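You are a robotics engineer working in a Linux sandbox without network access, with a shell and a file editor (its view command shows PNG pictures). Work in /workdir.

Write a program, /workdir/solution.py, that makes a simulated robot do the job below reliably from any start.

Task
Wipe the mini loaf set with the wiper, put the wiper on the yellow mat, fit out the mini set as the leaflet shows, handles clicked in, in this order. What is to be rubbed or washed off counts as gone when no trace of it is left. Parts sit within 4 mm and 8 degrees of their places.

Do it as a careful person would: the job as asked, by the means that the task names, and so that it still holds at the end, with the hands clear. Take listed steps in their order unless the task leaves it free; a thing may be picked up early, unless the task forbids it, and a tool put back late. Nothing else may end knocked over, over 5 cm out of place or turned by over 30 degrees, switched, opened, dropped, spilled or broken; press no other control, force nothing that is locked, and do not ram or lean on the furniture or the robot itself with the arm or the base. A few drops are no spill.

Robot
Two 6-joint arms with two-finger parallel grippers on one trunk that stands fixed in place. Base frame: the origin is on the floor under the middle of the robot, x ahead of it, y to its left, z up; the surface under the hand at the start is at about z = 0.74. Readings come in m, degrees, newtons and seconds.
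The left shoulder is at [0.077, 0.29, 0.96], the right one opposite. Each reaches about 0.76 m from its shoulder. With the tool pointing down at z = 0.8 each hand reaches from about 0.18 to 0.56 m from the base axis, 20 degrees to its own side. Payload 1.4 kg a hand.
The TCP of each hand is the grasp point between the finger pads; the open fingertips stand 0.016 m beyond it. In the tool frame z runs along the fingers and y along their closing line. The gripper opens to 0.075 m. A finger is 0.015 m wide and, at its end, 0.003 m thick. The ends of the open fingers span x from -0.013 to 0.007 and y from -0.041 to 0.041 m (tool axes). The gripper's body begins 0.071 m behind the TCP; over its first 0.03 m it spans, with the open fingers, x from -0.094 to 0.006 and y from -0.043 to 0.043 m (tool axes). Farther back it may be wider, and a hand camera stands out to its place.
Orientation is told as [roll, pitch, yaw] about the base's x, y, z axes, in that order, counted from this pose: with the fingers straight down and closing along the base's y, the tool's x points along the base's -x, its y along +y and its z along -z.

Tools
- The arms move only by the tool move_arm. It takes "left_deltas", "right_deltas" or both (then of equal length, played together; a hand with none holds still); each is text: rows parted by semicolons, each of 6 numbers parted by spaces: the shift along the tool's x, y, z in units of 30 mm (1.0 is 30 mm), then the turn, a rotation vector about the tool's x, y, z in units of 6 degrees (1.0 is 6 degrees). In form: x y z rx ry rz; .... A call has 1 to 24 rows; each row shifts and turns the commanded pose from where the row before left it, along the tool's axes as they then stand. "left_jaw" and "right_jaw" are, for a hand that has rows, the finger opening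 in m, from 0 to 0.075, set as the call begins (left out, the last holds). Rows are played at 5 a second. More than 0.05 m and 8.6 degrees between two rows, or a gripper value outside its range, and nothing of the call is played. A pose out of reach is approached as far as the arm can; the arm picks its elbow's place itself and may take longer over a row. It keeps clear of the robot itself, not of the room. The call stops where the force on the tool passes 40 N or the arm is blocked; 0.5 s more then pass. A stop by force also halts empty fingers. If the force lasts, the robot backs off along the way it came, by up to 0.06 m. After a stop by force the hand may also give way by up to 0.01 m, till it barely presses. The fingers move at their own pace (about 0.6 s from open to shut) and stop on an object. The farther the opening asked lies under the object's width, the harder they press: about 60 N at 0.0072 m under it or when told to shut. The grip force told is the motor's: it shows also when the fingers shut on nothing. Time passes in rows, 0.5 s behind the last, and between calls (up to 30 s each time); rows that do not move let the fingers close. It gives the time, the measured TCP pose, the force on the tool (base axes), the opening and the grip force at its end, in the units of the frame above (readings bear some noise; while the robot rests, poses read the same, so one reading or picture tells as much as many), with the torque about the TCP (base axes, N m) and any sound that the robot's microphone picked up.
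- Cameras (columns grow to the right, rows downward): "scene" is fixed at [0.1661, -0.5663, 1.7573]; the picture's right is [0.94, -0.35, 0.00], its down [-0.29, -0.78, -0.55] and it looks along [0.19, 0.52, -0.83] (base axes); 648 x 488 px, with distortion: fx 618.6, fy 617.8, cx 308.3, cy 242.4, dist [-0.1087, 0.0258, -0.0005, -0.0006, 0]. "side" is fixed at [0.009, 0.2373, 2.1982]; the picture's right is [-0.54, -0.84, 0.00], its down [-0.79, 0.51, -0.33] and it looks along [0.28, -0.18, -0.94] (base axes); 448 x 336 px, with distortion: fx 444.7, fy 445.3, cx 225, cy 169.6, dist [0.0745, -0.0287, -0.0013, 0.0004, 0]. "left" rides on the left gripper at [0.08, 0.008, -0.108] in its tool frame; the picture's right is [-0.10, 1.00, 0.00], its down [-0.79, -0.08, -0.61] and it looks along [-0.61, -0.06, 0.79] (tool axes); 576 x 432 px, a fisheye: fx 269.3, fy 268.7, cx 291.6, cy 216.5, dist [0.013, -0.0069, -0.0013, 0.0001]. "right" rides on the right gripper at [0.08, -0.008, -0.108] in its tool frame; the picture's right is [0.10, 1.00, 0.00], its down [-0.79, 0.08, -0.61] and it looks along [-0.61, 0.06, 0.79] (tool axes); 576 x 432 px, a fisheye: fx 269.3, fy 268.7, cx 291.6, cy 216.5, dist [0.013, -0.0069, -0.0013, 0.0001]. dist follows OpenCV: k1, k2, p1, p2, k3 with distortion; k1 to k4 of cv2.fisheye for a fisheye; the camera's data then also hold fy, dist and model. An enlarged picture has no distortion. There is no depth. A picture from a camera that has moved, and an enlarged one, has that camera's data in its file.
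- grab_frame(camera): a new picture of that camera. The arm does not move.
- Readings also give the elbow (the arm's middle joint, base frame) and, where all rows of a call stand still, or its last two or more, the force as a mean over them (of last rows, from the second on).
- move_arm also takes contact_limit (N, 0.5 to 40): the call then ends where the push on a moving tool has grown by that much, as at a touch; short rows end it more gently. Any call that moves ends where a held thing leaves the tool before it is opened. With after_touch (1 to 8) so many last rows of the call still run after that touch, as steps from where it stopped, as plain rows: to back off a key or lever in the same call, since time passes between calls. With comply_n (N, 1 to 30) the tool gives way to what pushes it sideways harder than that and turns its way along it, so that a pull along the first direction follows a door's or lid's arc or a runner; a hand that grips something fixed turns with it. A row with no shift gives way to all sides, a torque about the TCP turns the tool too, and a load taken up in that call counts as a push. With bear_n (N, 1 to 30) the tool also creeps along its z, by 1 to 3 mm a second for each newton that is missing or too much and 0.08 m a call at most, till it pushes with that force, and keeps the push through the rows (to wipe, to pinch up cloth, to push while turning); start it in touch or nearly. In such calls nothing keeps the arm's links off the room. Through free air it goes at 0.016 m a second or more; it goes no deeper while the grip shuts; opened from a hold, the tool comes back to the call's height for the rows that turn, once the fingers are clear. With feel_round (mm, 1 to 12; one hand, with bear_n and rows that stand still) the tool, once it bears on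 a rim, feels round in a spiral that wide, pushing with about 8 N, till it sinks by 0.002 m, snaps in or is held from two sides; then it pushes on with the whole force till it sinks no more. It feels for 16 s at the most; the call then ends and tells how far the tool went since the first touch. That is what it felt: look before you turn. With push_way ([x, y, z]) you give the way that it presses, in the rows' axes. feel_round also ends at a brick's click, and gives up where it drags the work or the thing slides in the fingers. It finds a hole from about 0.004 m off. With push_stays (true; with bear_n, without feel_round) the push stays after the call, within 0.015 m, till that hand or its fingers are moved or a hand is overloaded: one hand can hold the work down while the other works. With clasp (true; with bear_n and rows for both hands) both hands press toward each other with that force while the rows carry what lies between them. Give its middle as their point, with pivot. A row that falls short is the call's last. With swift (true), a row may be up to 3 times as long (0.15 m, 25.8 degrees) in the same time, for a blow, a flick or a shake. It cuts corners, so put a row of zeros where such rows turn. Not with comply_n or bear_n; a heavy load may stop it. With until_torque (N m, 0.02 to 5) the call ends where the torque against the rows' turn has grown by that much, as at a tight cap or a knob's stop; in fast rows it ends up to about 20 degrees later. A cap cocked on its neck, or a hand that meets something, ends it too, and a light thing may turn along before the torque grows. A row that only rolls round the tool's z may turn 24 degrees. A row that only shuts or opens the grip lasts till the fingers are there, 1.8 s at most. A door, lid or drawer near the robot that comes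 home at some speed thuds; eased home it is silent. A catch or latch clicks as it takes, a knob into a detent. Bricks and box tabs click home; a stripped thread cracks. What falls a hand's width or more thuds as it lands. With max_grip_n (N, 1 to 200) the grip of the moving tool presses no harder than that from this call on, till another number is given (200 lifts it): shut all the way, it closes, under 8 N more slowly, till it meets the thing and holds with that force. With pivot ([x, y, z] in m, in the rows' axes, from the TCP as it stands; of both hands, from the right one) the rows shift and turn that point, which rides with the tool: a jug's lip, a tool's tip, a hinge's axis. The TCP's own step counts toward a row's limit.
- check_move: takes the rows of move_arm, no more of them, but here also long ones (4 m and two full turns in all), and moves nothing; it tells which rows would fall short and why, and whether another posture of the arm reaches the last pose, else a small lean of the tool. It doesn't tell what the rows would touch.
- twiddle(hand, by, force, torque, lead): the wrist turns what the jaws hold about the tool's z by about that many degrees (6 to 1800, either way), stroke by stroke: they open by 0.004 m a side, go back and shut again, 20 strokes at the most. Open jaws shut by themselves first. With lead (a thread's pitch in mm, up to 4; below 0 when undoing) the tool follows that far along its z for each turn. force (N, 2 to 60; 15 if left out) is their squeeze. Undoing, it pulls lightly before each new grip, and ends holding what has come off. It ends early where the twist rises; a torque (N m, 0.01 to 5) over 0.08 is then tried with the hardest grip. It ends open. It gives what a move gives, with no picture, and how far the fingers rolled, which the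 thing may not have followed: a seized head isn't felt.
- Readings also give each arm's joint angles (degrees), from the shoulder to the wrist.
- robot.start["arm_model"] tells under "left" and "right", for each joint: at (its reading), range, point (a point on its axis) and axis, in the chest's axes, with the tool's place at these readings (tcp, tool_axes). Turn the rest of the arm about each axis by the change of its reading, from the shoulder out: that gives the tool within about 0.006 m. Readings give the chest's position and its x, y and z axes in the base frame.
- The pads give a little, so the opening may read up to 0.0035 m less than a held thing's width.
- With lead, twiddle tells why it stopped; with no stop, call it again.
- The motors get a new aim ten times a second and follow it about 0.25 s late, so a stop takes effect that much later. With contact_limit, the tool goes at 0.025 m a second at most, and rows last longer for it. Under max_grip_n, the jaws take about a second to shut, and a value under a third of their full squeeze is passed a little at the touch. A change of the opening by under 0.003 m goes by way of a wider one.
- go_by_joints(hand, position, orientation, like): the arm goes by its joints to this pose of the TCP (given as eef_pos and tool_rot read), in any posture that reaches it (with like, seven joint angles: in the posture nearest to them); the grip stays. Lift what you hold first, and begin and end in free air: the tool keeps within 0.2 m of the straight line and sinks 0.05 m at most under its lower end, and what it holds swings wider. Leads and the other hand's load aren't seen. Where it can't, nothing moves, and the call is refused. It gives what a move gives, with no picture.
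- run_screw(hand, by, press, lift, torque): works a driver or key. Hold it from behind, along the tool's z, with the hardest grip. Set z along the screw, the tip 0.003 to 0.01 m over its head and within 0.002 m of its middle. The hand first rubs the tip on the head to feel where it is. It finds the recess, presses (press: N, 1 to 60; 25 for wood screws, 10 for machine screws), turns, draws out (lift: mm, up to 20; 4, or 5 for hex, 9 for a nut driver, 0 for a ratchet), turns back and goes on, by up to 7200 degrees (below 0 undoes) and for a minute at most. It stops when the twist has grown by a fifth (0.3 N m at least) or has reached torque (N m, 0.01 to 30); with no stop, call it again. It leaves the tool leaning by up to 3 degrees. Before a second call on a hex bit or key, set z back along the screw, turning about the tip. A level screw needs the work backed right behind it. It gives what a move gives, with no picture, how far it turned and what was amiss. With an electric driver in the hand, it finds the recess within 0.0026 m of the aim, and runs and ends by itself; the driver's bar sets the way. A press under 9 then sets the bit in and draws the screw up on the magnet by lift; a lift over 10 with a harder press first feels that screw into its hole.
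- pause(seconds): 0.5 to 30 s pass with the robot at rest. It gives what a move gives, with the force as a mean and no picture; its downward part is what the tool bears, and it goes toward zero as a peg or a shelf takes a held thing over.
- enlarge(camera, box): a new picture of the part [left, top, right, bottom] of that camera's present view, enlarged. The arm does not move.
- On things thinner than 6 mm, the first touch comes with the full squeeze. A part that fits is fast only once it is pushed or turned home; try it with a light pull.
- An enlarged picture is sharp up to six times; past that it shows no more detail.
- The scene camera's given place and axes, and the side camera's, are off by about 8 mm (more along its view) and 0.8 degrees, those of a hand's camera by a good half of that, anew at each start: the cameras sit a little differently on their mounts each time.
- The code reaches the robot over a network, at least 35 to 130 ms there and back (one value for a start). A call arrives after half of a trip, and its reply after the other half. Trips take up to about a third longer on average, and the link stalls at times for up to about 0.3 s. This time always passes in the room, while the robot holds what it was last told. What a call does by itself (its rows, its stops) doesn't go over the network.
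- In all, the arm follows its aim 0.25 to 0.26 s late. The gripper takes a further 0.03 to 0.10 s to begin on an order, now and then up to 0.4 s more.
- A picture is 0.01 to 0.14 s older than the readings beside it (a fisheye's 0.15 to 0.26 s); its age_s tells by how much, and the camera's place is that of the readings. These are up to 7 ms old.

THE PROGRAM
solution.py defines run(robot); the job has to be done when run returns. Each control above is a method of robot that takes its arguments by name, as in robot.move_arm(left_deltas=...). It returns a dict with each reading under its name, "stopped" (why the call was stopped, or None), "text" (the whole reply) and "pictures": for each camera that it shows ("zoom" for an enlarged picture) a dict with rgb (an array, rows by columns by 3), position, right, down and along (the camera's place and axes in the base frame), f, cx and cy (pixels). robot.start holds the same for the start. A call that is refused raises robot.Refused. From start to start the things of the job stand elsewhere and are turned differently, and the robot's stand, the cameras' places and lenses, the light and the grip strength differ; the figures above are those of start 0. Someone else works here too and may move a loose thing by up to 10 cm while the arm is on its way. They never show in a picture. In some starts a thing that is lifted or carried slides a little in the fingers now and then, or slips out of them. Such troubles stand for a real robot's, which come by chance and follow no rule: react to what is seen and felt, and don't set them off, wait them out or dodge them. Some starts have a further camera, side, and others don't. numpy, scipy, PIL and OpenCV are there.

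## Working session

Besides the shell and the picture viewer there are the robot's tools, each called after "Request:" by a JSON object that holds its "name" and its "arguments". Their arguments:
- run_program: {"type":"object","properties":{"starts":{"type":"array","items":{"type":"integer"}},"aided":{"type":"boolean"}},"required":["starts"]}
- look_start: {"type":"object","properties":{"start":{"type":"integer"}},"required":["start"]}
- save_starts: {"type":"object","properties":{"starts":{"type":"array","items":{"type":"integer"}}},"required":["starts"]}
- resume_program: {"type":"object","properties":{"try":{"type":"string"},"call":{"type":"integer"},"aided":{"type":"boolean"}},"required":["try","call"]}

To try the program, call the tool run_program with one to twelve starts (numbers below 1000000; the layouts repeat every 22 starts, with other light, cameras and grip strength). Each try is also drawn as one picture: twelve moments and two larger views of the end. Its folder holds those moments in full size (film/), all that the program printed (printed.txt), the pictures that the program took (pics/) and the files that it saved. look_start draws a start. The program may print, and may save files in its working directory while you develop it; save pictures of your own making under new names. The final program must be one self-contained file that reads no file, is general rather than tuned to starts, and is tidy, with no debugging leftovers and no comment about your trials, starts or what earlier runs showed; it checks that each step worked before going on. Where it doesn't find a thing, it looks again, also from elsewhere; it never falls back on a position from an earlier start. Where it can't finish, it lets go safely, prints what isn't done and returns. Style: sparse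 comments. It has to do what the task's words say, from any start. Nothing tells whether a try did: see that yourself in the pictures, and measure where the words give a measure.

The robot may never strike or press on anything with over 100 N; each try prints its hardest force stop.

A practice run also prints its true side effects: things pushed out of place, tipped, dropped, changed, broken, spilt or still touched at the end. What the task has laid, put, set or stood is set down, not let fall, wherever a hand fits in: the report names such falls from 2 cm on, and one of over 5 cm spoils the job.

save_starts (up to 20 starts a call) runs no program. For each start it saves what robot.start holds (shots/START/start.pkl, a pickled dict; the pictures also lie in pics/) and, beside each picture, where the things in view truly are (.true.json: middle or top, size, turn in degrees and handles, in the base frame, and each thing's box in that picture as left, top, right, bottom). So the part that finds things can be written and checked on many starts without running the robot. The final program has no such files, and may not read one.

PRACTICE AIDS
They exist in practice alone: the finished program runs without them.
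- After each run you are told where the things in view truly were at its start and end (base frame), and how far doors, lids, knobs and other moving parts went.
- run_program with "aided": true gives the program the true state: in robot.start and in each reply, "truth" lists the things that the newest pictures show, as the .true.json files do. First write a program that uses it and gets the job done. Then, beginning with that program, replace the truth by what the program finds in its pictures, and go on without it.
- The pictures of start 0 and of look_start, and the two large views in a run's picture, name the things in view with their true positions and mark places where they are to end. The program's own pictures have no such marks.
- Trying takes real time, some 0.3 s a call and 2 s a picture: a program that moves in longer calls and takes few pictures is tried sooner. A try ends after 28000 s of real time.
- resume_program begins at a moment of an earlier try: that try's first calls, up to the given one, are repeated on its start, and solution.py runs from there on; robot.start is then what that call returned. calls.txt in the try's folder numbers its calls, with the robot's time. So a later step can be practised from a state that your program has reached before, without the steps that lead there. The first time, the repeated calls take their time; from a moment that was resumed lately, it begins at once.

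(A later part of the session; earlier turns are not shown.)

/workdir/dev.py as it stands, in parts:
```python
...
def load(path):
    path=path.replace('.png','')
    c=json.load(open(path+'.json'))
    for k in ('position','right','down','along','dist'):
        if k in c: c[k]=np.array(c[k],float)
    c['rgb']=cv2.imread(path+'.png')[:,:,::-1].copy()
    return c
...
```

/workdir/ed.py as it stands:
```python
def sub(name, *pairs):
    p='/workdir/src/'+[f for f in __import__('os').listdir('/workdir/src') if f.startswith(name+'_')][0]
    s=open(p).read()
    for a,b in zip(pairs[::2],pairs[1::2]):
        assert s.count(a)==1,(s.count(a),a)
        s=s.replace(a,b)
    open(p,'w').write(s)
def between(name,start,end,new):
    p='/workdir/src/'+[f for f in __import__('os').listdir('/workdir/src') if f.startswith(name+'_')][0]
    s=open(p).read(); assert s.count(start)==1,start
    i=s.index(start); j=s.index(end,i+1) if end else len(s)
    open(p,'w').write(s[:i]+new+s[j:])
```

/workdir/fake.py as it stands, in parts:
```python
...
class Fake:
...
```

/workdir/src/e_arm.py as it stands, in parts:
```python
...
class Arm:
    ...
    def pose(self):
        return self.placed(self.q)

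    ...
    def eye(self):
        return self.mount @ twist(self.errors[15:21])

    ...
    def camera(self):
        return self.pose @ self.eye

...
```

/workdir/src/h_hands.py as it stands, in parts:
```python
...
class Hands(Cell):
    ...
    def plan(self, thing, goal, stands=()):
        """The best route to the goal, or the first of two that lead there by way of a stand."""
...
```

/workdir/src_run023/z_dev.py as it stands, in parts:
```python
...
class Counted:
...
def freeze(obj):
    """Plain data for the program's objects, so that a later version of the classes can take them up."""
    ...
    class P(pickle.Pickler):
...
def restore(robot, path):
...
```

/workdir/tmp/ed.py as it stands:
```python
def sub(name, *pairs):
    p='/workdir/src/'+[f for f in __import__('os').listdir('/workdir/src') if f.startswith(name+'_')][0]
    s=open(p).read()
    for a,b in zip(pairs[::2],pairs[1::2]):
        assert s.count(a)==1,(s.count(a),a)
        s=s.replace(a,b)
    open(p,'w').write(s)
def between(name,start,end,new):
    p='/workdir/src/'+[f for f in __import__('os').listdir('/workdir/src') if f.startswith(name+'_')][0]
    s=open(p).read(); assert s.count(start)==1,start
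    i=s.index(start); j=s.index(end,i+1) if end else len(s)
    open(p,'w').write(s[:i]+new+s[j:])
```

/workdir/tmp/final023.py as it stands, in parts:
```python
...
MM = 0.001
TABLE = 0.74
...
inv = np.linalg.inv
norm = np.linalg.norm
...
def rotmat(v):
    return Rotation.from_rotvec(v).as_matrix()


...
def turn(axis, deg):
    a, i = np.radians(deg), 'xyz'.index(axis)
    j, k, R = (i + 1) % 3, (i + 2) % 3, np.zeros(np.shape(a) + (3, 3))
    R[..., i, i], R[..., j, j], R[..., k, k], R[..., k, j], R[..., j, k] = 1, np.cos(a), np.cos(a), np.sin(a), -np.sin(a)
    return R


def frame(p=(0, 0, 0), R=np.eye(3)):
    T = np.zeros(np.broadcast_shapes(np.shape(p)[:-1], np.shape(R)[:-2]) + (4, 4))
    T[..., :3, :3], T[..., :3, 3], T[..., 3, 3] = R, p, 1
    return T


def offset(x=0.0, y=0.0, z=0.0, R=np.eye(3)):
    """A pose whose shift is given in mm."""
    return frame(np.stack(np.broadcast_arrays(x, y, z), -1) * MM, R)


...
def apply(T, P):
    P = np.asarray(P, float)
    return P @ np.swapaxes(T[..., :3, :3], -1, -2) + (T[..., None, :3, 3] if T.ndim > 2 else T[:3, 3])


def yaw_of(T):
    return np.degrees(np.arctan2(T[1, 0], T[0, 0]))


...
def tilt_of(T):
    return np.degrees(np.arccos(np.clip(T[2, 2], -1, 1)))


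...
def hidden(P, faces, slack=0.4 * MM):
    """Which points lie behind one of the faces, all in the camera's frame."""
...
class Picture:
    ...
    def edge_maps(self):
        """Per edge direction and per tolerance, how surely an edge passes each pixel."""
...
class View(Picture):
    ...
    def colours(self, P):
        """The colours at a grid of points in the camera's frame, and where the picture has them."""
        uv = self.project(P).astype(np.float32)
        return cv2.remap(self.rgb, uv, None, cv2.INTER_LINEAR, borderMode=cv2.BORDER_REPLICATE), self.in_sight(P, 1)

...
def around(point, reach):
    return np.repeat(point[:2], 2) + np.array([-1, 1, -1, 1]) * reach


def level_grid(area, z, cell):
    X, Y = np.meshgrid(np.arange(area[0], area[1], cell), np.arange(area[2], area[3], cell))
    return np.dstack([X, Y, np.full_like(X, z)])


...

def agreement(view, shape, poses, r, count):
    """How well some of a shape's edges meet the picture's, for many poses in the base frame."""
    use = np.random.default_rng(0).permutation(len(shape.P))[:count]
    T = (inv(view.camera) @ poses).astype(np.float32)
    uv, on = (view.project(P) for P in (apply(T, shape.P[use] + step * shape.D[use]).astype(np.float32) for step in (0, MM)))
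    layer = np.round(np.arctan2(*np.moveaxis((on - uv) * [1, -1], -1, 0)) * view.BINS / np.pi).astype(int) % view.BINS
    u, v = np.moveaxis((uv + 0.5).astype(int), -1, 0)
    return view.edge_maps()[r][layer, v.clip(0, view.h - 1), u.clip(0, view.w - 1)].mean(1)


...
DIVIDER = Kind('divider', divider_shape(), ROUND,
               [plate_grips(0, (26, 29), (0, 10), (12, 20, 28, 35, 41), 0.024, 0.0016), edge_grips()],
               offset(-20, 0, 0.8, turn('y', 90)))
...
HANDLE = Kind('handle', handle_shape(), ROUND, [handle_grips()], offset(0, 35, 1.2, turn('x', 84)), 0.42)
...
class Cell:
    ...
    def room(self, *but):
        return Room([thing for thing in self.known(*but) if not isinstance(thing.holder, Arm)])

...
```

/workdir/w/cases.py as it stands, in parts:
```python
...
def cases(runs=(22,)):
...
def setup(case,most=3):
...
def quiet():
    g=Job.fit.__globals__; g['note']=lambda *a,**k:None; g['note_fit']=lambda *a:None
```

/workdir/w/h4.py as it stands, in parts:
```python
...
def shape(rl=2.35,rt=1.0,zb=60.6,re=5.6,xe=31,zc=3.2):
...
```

View /workdir/tmp/m_handle.png

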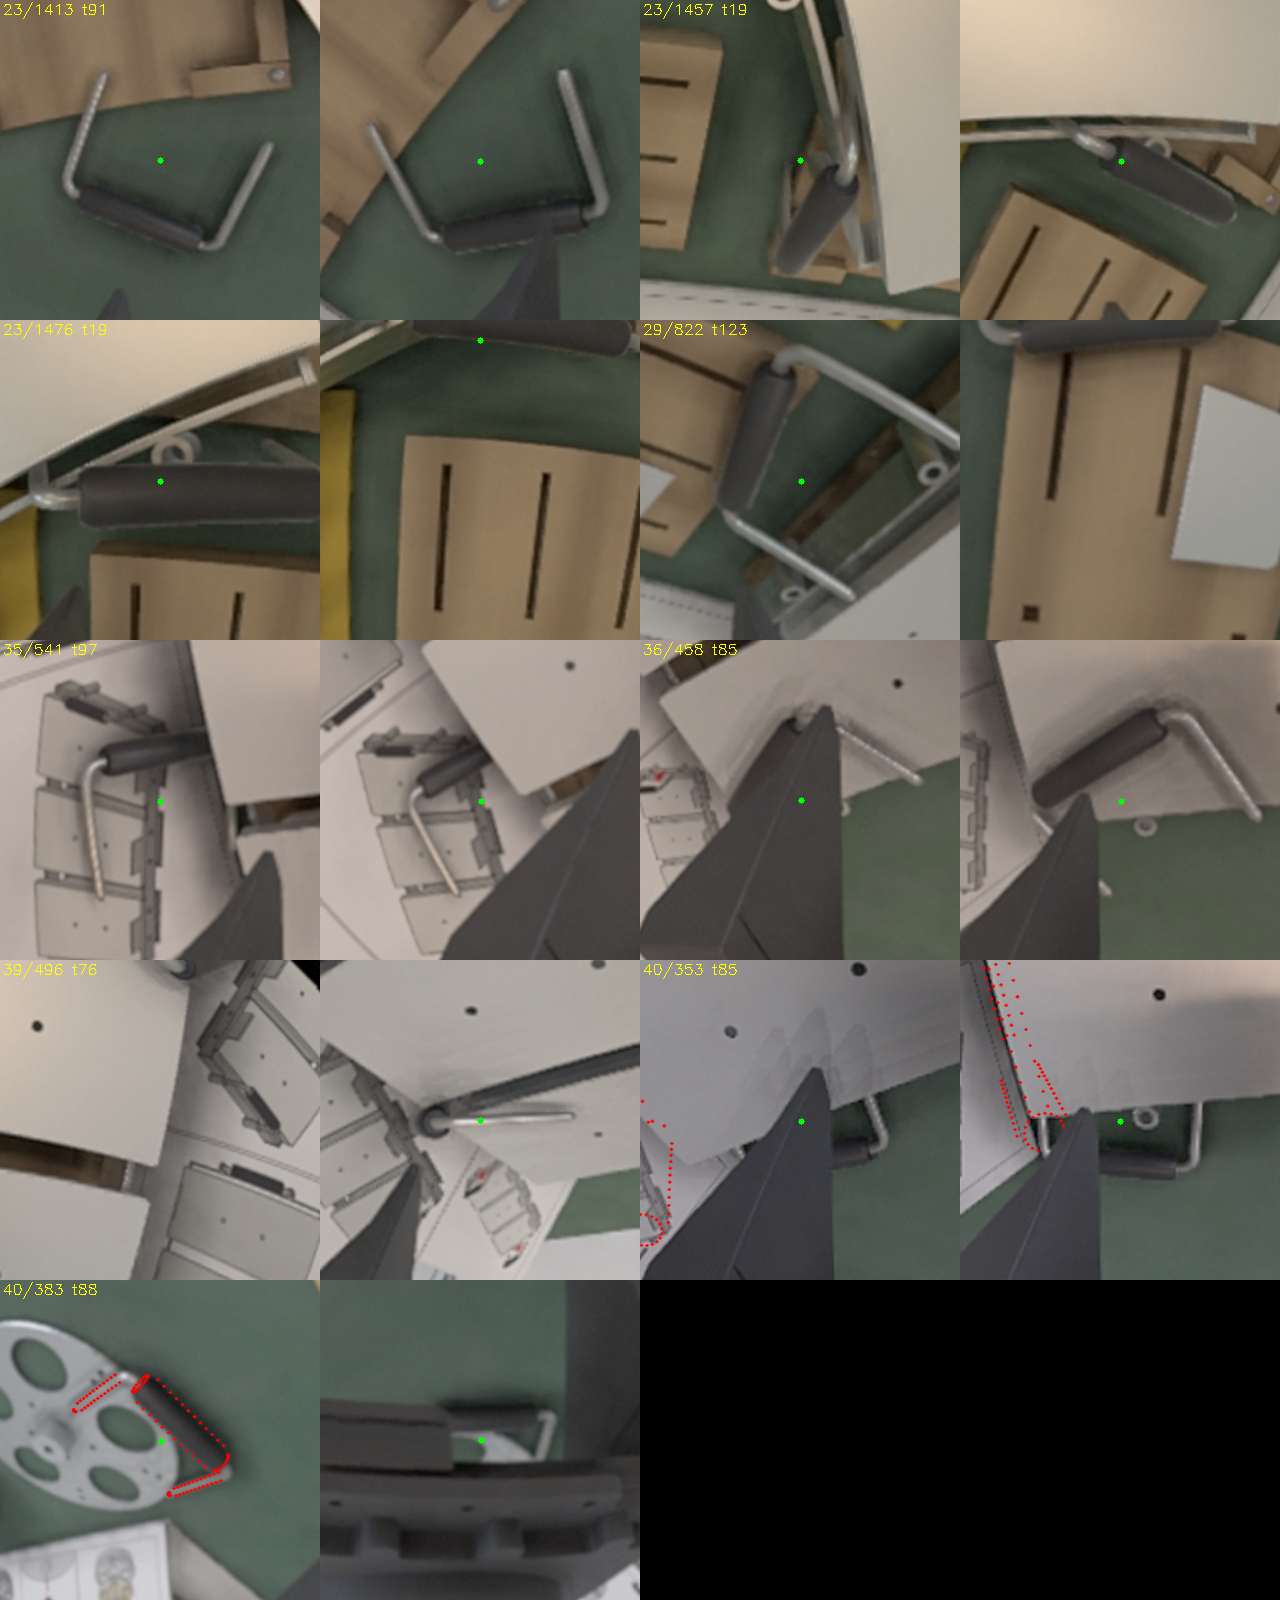

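View /workdir/tmp/m_divider.png

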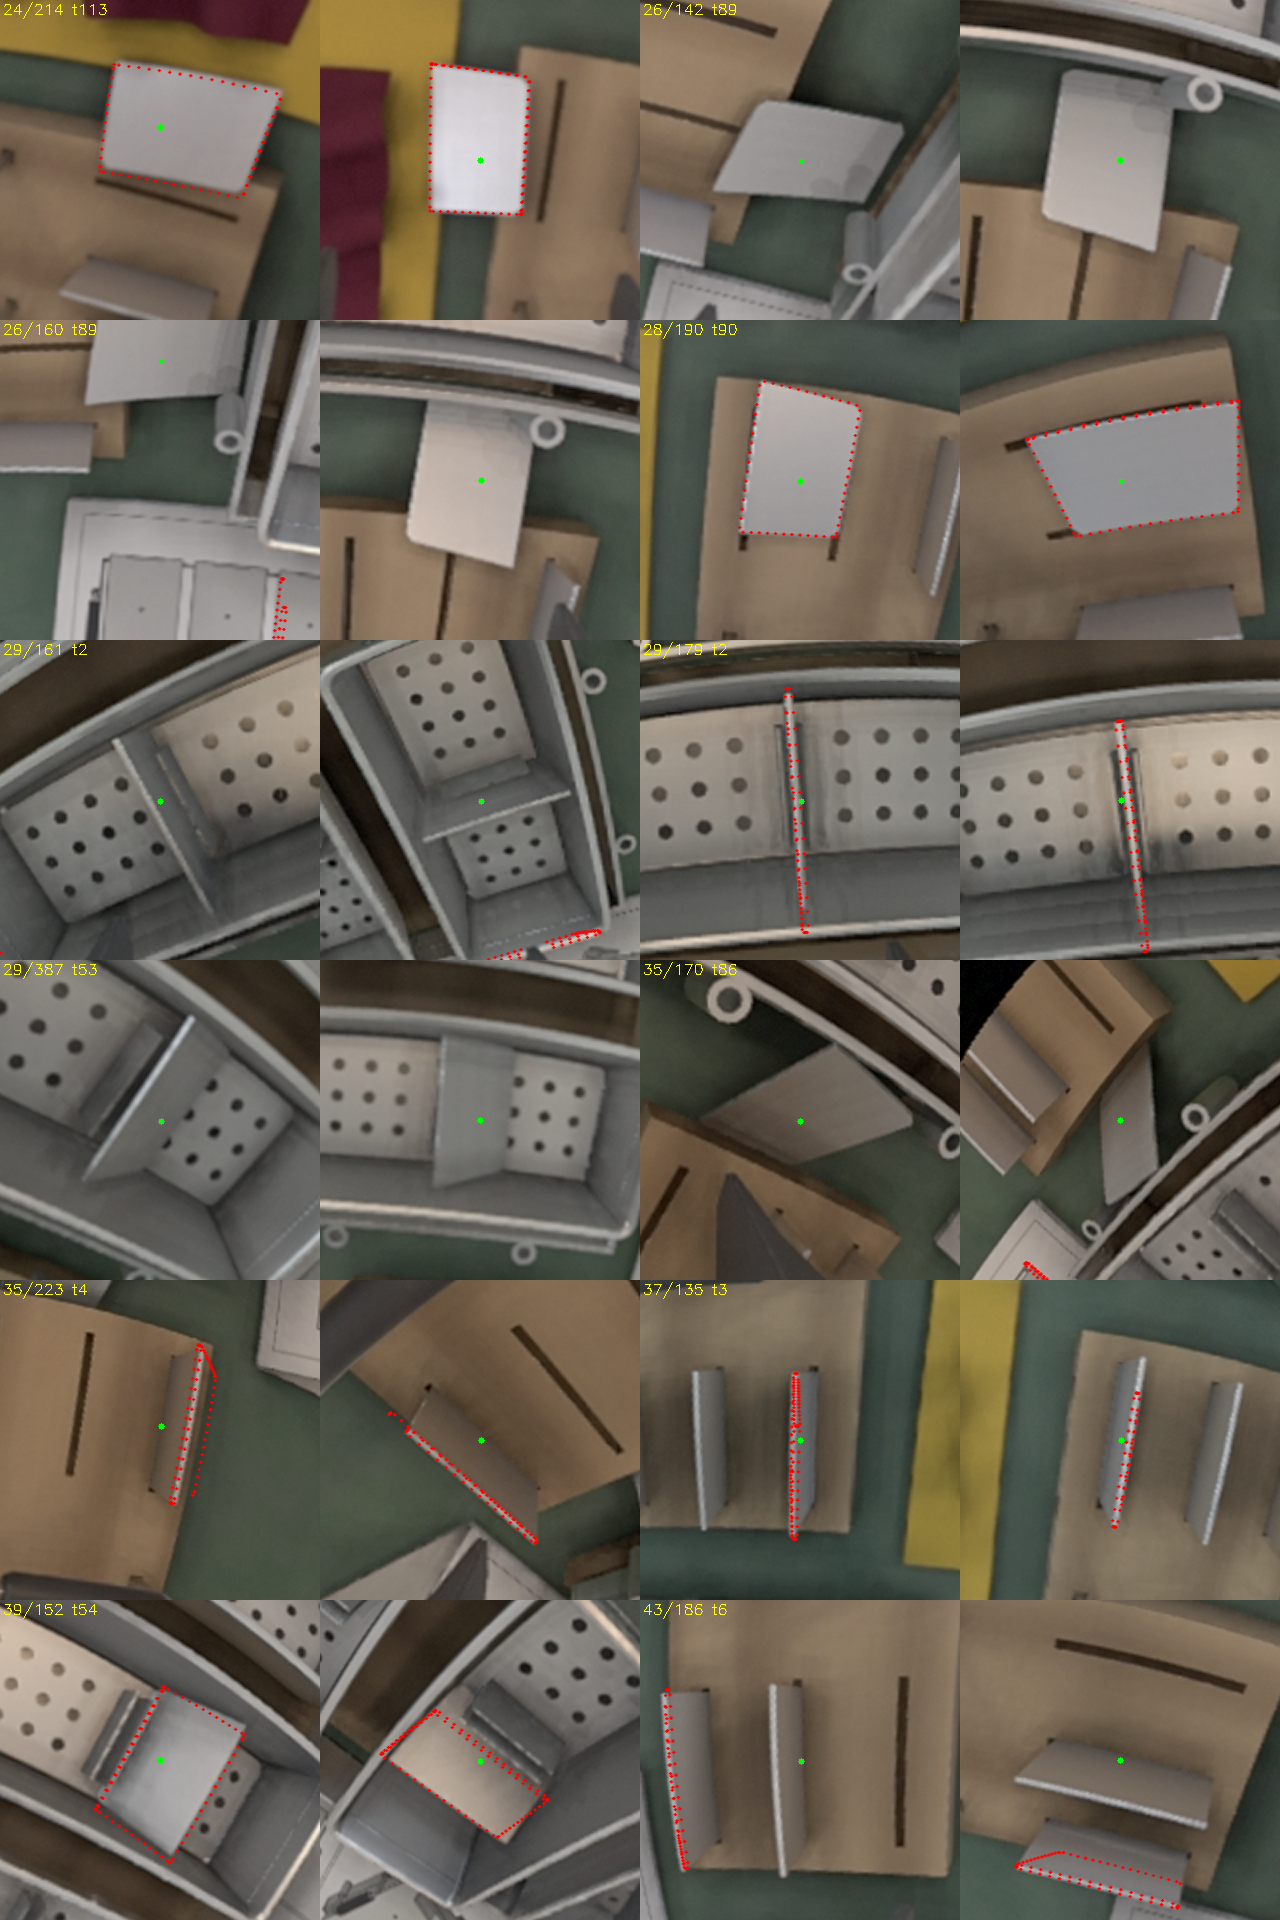

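```bash
cd /workdir && cat > w/c3.py <<'EOF'
from w.cases import *
quiet()
os.makedirs('tmp/cases',exist_ok=True)
for case in cases():
    job,thing,views,true=setup(case,4)
    if true is None or len(views)<2: continue
    for v in views: v.grad=v.maps=None
    for a in job.arms+job.fixed:
        a.lens.grad=a.lens.maps=a.lens.rgb=None; a.lens.c={k:v for k,v in a.lens.c.items() if k!='rgb'}
    open('tmp/cases/%s_%d_%d.pkl'%(case[4].split()[-1],case[1],case[2]),'wb').write(freeze(((job,thing,views,true),{})))
    mid=apply(job.last,thing.shape.P.mean(0))*1000
    print(case[4],case[1:3],len(views),'moved',(true[0]-mid).round(),'tilt',true[2],flush=True)
EOF
timeout 570 ./py w/c3.py | sort | cut -c1-80 | paste - - | column -t -s$'\t'
```

```text
bash: column: command not found
```

```bash
cd /workdir && ls tmp/cases | wc -l; timeout 570 ./py w/c3.py > tmp/c3.txt; sort tmp/c3.txt | cut -c1-80 | paste - - 
```

```text
95
divider (23, 218) 2 moved [  0.  -4. -24.] tilt 5.0	divider (24, 214) 2 moved [-36. -19. -77.] tilt 113.0
divider (26, 118) 2 moved [-57. -14. -95.] tilt 90.0	divider (26, 142) 2 moved [ -2.  23. -88.] tilt 89.0
divider (26, 160) 2 moved [-57. -13. -41.] tilt 89.0	divider (26, 184) 2 moved [-22.  -1. -59.] tilt 90.0
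divider (28, 190) 2 moved [-19. -10. -72.] tilt 90.0	divider (29, 161) 2 moved [  3.  -4. -24.] tilt 2.0
divider (29, 179) 2 moved [  4.  -3. -20.] tilt 2.0	divider (29, 387) 3 moved [-11. -16. -80.] tilt 53.0
divider (29, 524) 2 moved [ -8. -18.  -5.] tilt 90.0	divider (35, 170) 2 moved [  2. -20. -84.] tilt 86.0
divider (35, 223) 2 moved [ -5.  -3. -17.] tilt 4.0	divider (35, 240) 2 moved [-13.  -4.  -3.] tilt 0.0
divider (37, 135) 2 moved [  2.   1. -14.] tilt 3.0	divider (37, 164) 2 moved [  3.   2. -23.] tilt 3.0
divider (39, 152) 3 moved [ 16.   1. -12.] tilt 54.0	divider (39, 268) 3 moved [ 42. -19. -96.] tilt 59.0
divider (43, 124) 2 moved [ -4.  -0. -26.] tilt 5.0	divider (43, 186) 2 moved [ -7.  -2. -40.] tilt 6.0
false floor (23, 42) 2 moved [-3. -1. -6.] tilt 0.0	false floor (24, 138) 2 moved [-110.  -21. -112.] tilt 0.0
false floor (24, 158) 3 moved [-52. -39.   4.] tilt 0.0	false floor (24, 191) 2 moved [  4.  -7. -21.] tilt 0.0
false floor (24, 92) 2 moved [  3.  -6. -33.] tilt 0.0	false floor (28, 111) 2 moved [  1.  -6. -34.] tilt 0.0
false floor (28, 67) 2 moved [  2.  -7. -70.] tilt 0.0	false floor (29, 101) 2 moved [ 3. -5. -3.] tilt 0.0
false floor (29, 47) 2 moved [  6.  -2. -43.] tilt 0.0	false floor (33, 44) 2 moved [-122. -112. -100.] tilt 2.0
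false floor (33, 65) 2 moved [ 1. -0. -5.] tilt 0.0	false floor (35, 117) 2 moved [-21.  -9. -77.] tilt 30.0
false floor (35, 44) 2 moved [  3.  -3. -54.] tilt 4.0	false floor (36, 123) 2 moved [ 8. -1. -2.] tilt 0.0
false floor (36, 43) 2 moved [  6.  -1. -33.] tilt 0.0	false floor (36, 93) 2 moved [  6.  -1. -28.] tilt 0.0
false floor (37, 43) 2 moved [  2.  -2. -48.] tilt 0.0	false floor (37, 88) 2 moved [ -5.  -1. -82.] tilt 0.0
false floor (39, 48) 2 moved [ -1.   0. -49.] tilt 0.0	false floor (39, 96) 2 moved [-18.  -5. -74.] tilt 27.0
false floor (40, 45) 2 moved [ 20.  -5. -74.] tilt 26.0	false floor (43, 70) 2 moved [   1.    2. -107.] tilt 0.0
handle (23, 1413) 3 moved [ -28.   12. -127.] tilt 91.0	handle (23, 1457) 2 moved [-11.  -8. -39.] tilt 19.0
handle (23, 1476) 2 moved [-173.    1.  -87.] tilt 19.0	handle (26, 469) 2 moved [  9.  28. -72.] tilt 85.0
handle (29, 822) 3 moved [-29.  98. -55.] tilt 123.0	handle (33, 313) 2 moved [ 3. -2. -5.] tilt 0.0
handle (35, 541) 3 moved [  49.   58. -116.] tilt 97.0	handle (36, 458) 2 moved [ -19.   88. -104.] tilt 85.0
handle (36, 492) 2 moved [  6.  -2. -25.] tilt 0.0	handle (37, 475) 3 moved [  3.  -4. -34.] tilt 0.0
handle (39, 496) 3 moved [  -0.   96. -108.] tilt 76.0	handle (40, 353) 3 moved [  31.   77. -160.] tilt 85.0
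handle (40, 383) 3 moved [  22. -224.  -71.] tilt 88.0	lid (23, 307) 2 moved [  5.  -1. -22.] tilt 19.0
lid (23, 381) 2 moved [ -3.   2. -91.] tilt 0.0	lid (23, 433) 2 moved [ -29.  -30. -259.] tilt 0.0
lid (23, 567) 2 moved [17. -4.  9.] tilt 6.0	lid (23, 688) 2 moved [ 1. -7. 11.] tilt 2.0
lid (23, 800) 3 moved [-63.  13.   7.] tilt 4.0	lid (23, 821) 2 moved [-11.  -9.   6.] tilt 4.0
lid (24, 301) 2 moved [  7. -18. -39.] tilt 18.0	lid (24, 357) 2 moved [-3. -8.  6.] tilt 0.0
lid (26, 208) 2 moved [ -4.  -8. -38.] tilt 0.0	lid (26, 297) 3 moved [-55.  49.   5.] tilt 0.0
lid (26, 329) 2 moved [  6.  -7. -26.] tilt 21.0	lid (26, 388) 2 moved [ 4. -9.  1.] tilt 0.0
lid (28, 242) 2 moved [ -1. -13.  -4.] tilt 0.0	lid (28, 298) 2 moved [-3. -7.  0.] tilt 0.0
lid (28, 350) 2 moved [  3. -12. -73.] tilt 0.0	lid (29, 544) 2 moved [  4. -10. -46.] tilt 0.0
lid (29, 565) 2 moved [  2. -14. -48.] tilt 0.0	lid (29, 640) 2 moved [  2. -11. -80.] tilt 0.0
lid (29, 744) 2 moved [  3. -11. -28.] tilt 18.0	lid (33, 110) 2 moved [-11.   4. -61.] tilt 24.0
lid (33, 218) 2 moved [-5. -3.  5.] tilt 0.0	lid (35, 320) 2 moved [ -1.  -7. -66.] tilt 7.0
lid (35, 416) 2 moved [ -0.  -1. -72.] tilt 0.0	lid (35, 467) 2 moved [  3. -10.  -6.] tilt 0.0
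lid (36, 299) 2 moved [  1.   2. -61.] tilt 21.0	lid (36, 351) 2 moved [ -1.  -5. -26.] tilt 0.0
lid (36, 404) 2 moved [  -9.   -4. -118.] tilt 6.0	lid (37, 220) 2 moved [ -2.  -9. -12.] tilt 0.0
lid (37, 293) 2 moved [  1.  -8. -44.] tilt 0.0	lid (37, 366) 2 moved [   5.   -9. -100.] tilt 0.0
lid (39, 293) 2 moved [ -4.   6. -21.] tilt 0.0	lid (39, 396) 3 moved [-89.  33. -45.] tilt 0.0
lid (39, 423) 2 moved [ -3.  -7. -35.] tilt 0.0	lid (40, 125) 2 moved [  0. -11. -23.] tilt 3.0
lid (40, 179) 2 moved [ -3.  -4. -33.] tilt 0.0	lid (40, 303) 2 moved [ 10.   3. -24.] tilt 19.0
lid (43, 270) 2 moved [-10.   0. -12.] tilt 0.0	lid (43, 344) 2 moved [ -6.  -3. -64.] tilt 21.0
lid (43, 418) 2 moved [  -9.  -26. -103.] tilt 9.0	
```

```bash
cd /workdir && cp -r src src_pre_trace && cat > tmp/e.py <<'EOF'
from ed import *
between('b','def agreement(',None,'''class Plan(Picture):
    """A view laid onto a level plane, for judging many poses at once. What the hand hides shows no edges."""

    def __init__(self, view, area, z, cell):
        points = level_grid(area, z, cell)
        P = apply(inv(view.camera), points)
        rgb, shown = view.colours(P)
        super().__init__(rgb)
        hand = hidden(P[::4, ::4].reshape(-1, 3), view.cover).reshape(shown[::4, ::4].shape)
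        shown &= cv2.resize(ndimage.binary_dilation(hand).astype(np.uint8), (self.w, self.h)) == 0
        self.maps = {r: m * shown for r, m in self.edge_maps().items()}
        self.eye, self.corner, self.cell = view.camera[:3, 3].astype(np.float32), points[0, 0] - view.camera[:3, 3], cell

    def agreement(self, P, D, radius, r):
        """How much of an outline, given by points and directions with the axes first, meets edges."""
        ray = P - self.eye[:, None, None]
        across = np.array([D[i - 2] * ray[i - 1] - D[i - 1] * ray[i - 2] for i in range(3)])
        size = np.sqrt((across * across).sum(0)) + 1e-6
        ray += across * (radius / size)
        i, j = (((ray[k] / ray[2] * float(self.corner[2]) - float(self.corner[k])) / self.cell + 0.5).astype(np.int32).clip(0, n - 1)
                for k, n in ((0, self.w), (1, self.h)))
        layer = (np.arctan2(across[1], across[0]) * (self.BINS / np.pi) + (self.BINS + 0.5)).astype(np.int32) % self.BINS
        return (self.maps[r].ravel()[(layer * self.h + j) * self.w + i] * size / np.sqrt((ray * ray).sum(0))).mean(-1)


def landings(views, shape, rest, last, room, scatter, keep=12):
    """Likely poses of a shape that fell from its last pose, by some scatter in mm, and lies level or aslant."""
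    rng, centre, count = np.random.default_rng(0), frame(shape.P.mean(0)), 60000
    last, rest, rims = last @ centre, offset(R=rest[:3, :3]), apply(inv(centre), shape.rims())
    area, lever = around(last[:3, 3], 0.25), norm(rims, axis=1).max()
    heights = room.heights(level_grid(area, 0.0, MM))
    use = rng.permutation(np.flatnonzero(~np.isin(shape.tag, ('tip', 'corner', 'end', 'hole'))))
    P, D, radius = (v[use].astype(np.float32) for v in (apply(inv(centre), shape.P), shape.D, shape.radius))
    plans = {cell: [Plan(view, area, TABLE + 0.025, cell * MM) for view in views] for cell in (1.6, 0.8)}

    def rested(T, thinned):
        ground = ndimage.minimum_filter(heights, thinned)
        for part in np.array_split(T, len(T) // 3000 + 1):
            at = apply(part.astype(np.float32), rims[::2])
            i = ((at[..., :2] - area[::2]) / MM).astype(int).clip(0, min(ground.shape) - 1)
            part[:, 2, 3] += (ground[i[..., 1], i[..., 0]] - at[..., 2]).max(1)
        return T

    def best(T, cell, r, n, keep, apart):
        value = []
        for part in np.array_split(np.moveaxis(T[:, :3], 1, 0).astype(np.float32), len(T) // 500 + 1, 1):
            at, along = part[..., :3] @ P[:n].T + part[..., 3:], part[..., :3] @ D[:n].T
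            value.append(sum(plan.agreement(at, along, radius[:n], r) for plan in plans[cell]))
        T = T[np.argsort(-np.concatenate(value))[:30 * keep]]
        marks = np.c_[T[:, :3, 3], lever * T[:, :3, 2], lever * np.abs(T[:, :3, 0]) / 2]
        return T[np.sort(np.unique(np.round(marks / (apart * MM)), axis=0, return_index=True)[1])[:keep]]

    starts = []
    for mm, yaw, tilt, thinned in ((0.4, 12, 0, 2), (1, 200, 0, 2), (0.4, 15, 15, 2), (0.4, 25, 25, 9), (1, 200, 12, 2), (1, 200, 12, 9), (0.7, 200, 40, 9)):
        x, y, a, b, c = rng.standard_normal((5, count)) * np.array([[mm * scatter]] * 2 + [[yaw], [tilt], [tilt]])
        T = frame(last[:3, 3]) @ offset(x, y, 0, turn('z', yaw_of(last) + a) @ turn('x', b) @ turn('y', c)) @ rest
        starts.append(rested(T, thinned))
    shift, angle = rng.standard_normal((2, count, 3))
    starts.append(rested(frame(12 * MM * shift) @ last @ frame(R=rotmat(0.4 * angle)), 9))
    T = best(np.concatenate(starts), 1.6, 4, 32, 2500, 6)
    for cell, r, jump, n, apart in ((1.6, 4, 4, 1500, 7), (1.6, 2, 2.5, 800, 7), (1.6, 2, 2, 400, 7), (0.8, 2, 1.5, 200, 8), (0.8, 2, 1, 100, 9),
                                    (0.8, 1, 0.7, 50, 10), (0.8, 1, 0.5, keep, 14)):
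        shift, angle = rng.standard_normal((2, len(T) * 40, 3)) * jump * MM
        shift[::40] = angle[::40] = 0
        T = best(frame(shift) @ np.repeat(T, 40, 0) @ frame(R=rotmat(angle / lever)), cell, r, 64, n, apart)
    return T @ inv(centre)
''')
EOF
./py tmp/e.py; cat > w/c4.py <<'EOF'
from w.cases import *
quiet()
def get(f):
    job,thing,views,true=restore.__globals__['restore2'](f)
    return job,thing,views,true
def restore2(f):
    robot=Counted(Fake(0))
    class U(pickle.Unpickler):
        def persistent_load(self, pid): return robot if pid=='robot' else globals()[pid[6:]]
    (job,thing,views,true),_=U(open(f,'rb')).load()
    for t in job.things: t.shape=t.kind.shape
    for kind,seats in job.seats.items():
        for s in seats: s.play=10 if s.depth and (kind is DIVIDER or s.holder is job.rack) else 4
    off=job.set.pose[:3,3]*1000-[540,round(job.set.pose[1,3]*20-0.2)*50+10,740]
    return job,thing,views,(true[0]+off,true[1],true[2])
def near(thing,T,true):
    return norm(apply(T,[0,0,CENTRE[thing.name]])*1000-true[0])<(9 if thing.kind is HANDLE else 6) and abs(tilt_of(T)-true[2])<10
def files(kinds):
    return [f for f in sorted(glob.glob('/workdir/tmp/cases/*.pkl')) if any(os.path.basename(f).startswith(k) for k in kinds.split(','))]
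if __name__=='__main__':
  for f in files(sys.argv[1]):
    job,thing,views,true=restore2(f); t=time.time()
    L=landings(views[:2],thing.shape,thing.kind.rest,job.last,job.room(),65 if thing.kind is HANDLE else 40)
    print(os.path.basename(f),'tilt',true[2],''.join('X' if near(thing,T,true) else '.' for T in L),'%.0fs'%(time.time()-t),flush=True)
EOF
(timeout 570 ./py w/c4.py handle > tmp/h.txt 2>&1 &); timeout 570 ./py w/c4.py divider > tmp/d.txt 2>&1; cat tmp/d.txt tmp/h.txt
```

```text
divider_23_218.pkl tilt 5.0 ............ 16s
divider_24_214.pkl tilt 113.0 XXX. 15s
divider_26_118.pkl tilt 90.0 XXX...XXXX 16s
divider_26_142.pkl tilt 89.0 X....X 13s
divider_26_160.pkl tilt 89.0 XX......... 16s
divider_26_184.pkl tilt 90.0 X....... 13s
divider_28_190.pkl tilt 90.0 XX.XX...XX.. 17s
divider_29_161.pkl tilt 2.0 ............ 16s
divider_29_179.pkl tilt 2.0 ........ 16s
divider_29_387.pkl tilt 53.0 ............ 15s
divider_29_524.pkl tilt 90.0 X........ 14s
divider_35_170.pkl tilt 86.0 ............ 15s
divider_35_223.pkl tilt 4.0 ............ 13s
divider_35_240.pkl tilt 0.0 ............ 12s
divider_37_135.pkl tilt 3.0 ............ 13s
divider_37_164.pkl tilt 3.0 ............ 15s
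divider_39_152.pkl tilt 54.0 XX....... 16s
divider_39_268.pkl tilt 59.0 ............ 13s
divider_43_124.pkl tilt 5.0 ............ 12s
divider_43_186.pkl tilt 6.0 ......... 12s
handle_23_1413.pkl tilt 91.0 XX...X.XXX.X 20s
handle_23_1457.pkl tilt 19.0 ............ 19s
/workdir/src/b_vision.py:327: RuntimeWarning: invalid value encountered in cast
  i, j = (((ray[k] / ray[2] * float(self.corner[2]) - float(self.corner[k])) / self.cell + 0.5).astype(np.int32).clip(0, n - 1)
handle_23_1476.pkl tilt 19.0 ............ 17s
handle_26_469.pkl tilt 85.0 ..XXXX.X.... 17s
handle_29_822.pkl tilt 123.0 ............ 18s
handle_33_313.pkl tilt 0.0 ............ 20s
handle_35_541.pkl tilt 97.0 ........... 20s
handle_36_458.pkl tilt 85.0 ............ 17s
handle_36_492.pkl tilt 0.0 ............ 17s
handle_37_475.pkl tilt 0.0 ............ 19s
handle_39_496.pkl tilt 76.0 ............ 16s
handle_40_353.pkl tilt 85.0 ............ 18s
handle_40_383.pkl tilt 88.0 ............ 16s
```

```bash
cd /workdir && cat > w/c5.py <<'EOF'
from w.c4 import *
ims=[]
for name in sys.argv[1].split(','):
    job,thing,views,true=restore2('/workdir/tmp/cases/%s.pkl'%name)
    area=around(true[0]/1000,0.09)
    row=[]
    for v in views[:3]:
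        p=Plan(v,area,true[0][2]/1000,0.8*MM)
        L=np.log(cv2.GaussianBlur(p.rgb.astype(np.float32),(0,0),1)+8); r,g,b=np.moveaxis(L,-1,0)
        grey=np.exp(-((g-(r+b)/2)/0.1)**2-((r-b)/0.35)**2)
        ref=np.log(np.percentile(v.rgb.mean(2),90)+8)
        dark=1/(1+np.exp((L.mean(2)-ref+0.65)/0.1))
        row+= [(255*(p.rgb[:,:,::-1]/255.)**0.7).astype(np.uint8),(255*np.dstack([grey*(1-dark),p.maps[1].max(0).clip(0,1)*0.7,grey*dark])).astype(np.uint8)]
    while len(row)<6: row.append(row[0]*0)
    ims.append(np.hstack([r[:225,:225] for r in row]))
cv2.imwrite('tmp/m.png',np.vstack(ims))
EOF
./py w/c5.py handle_29_822,handle_35_541,handle_36_458,handle_40_353,handle_23_1457,divider_29_387,divider_35_170,divider_39_268
```

```text
(no output)
```

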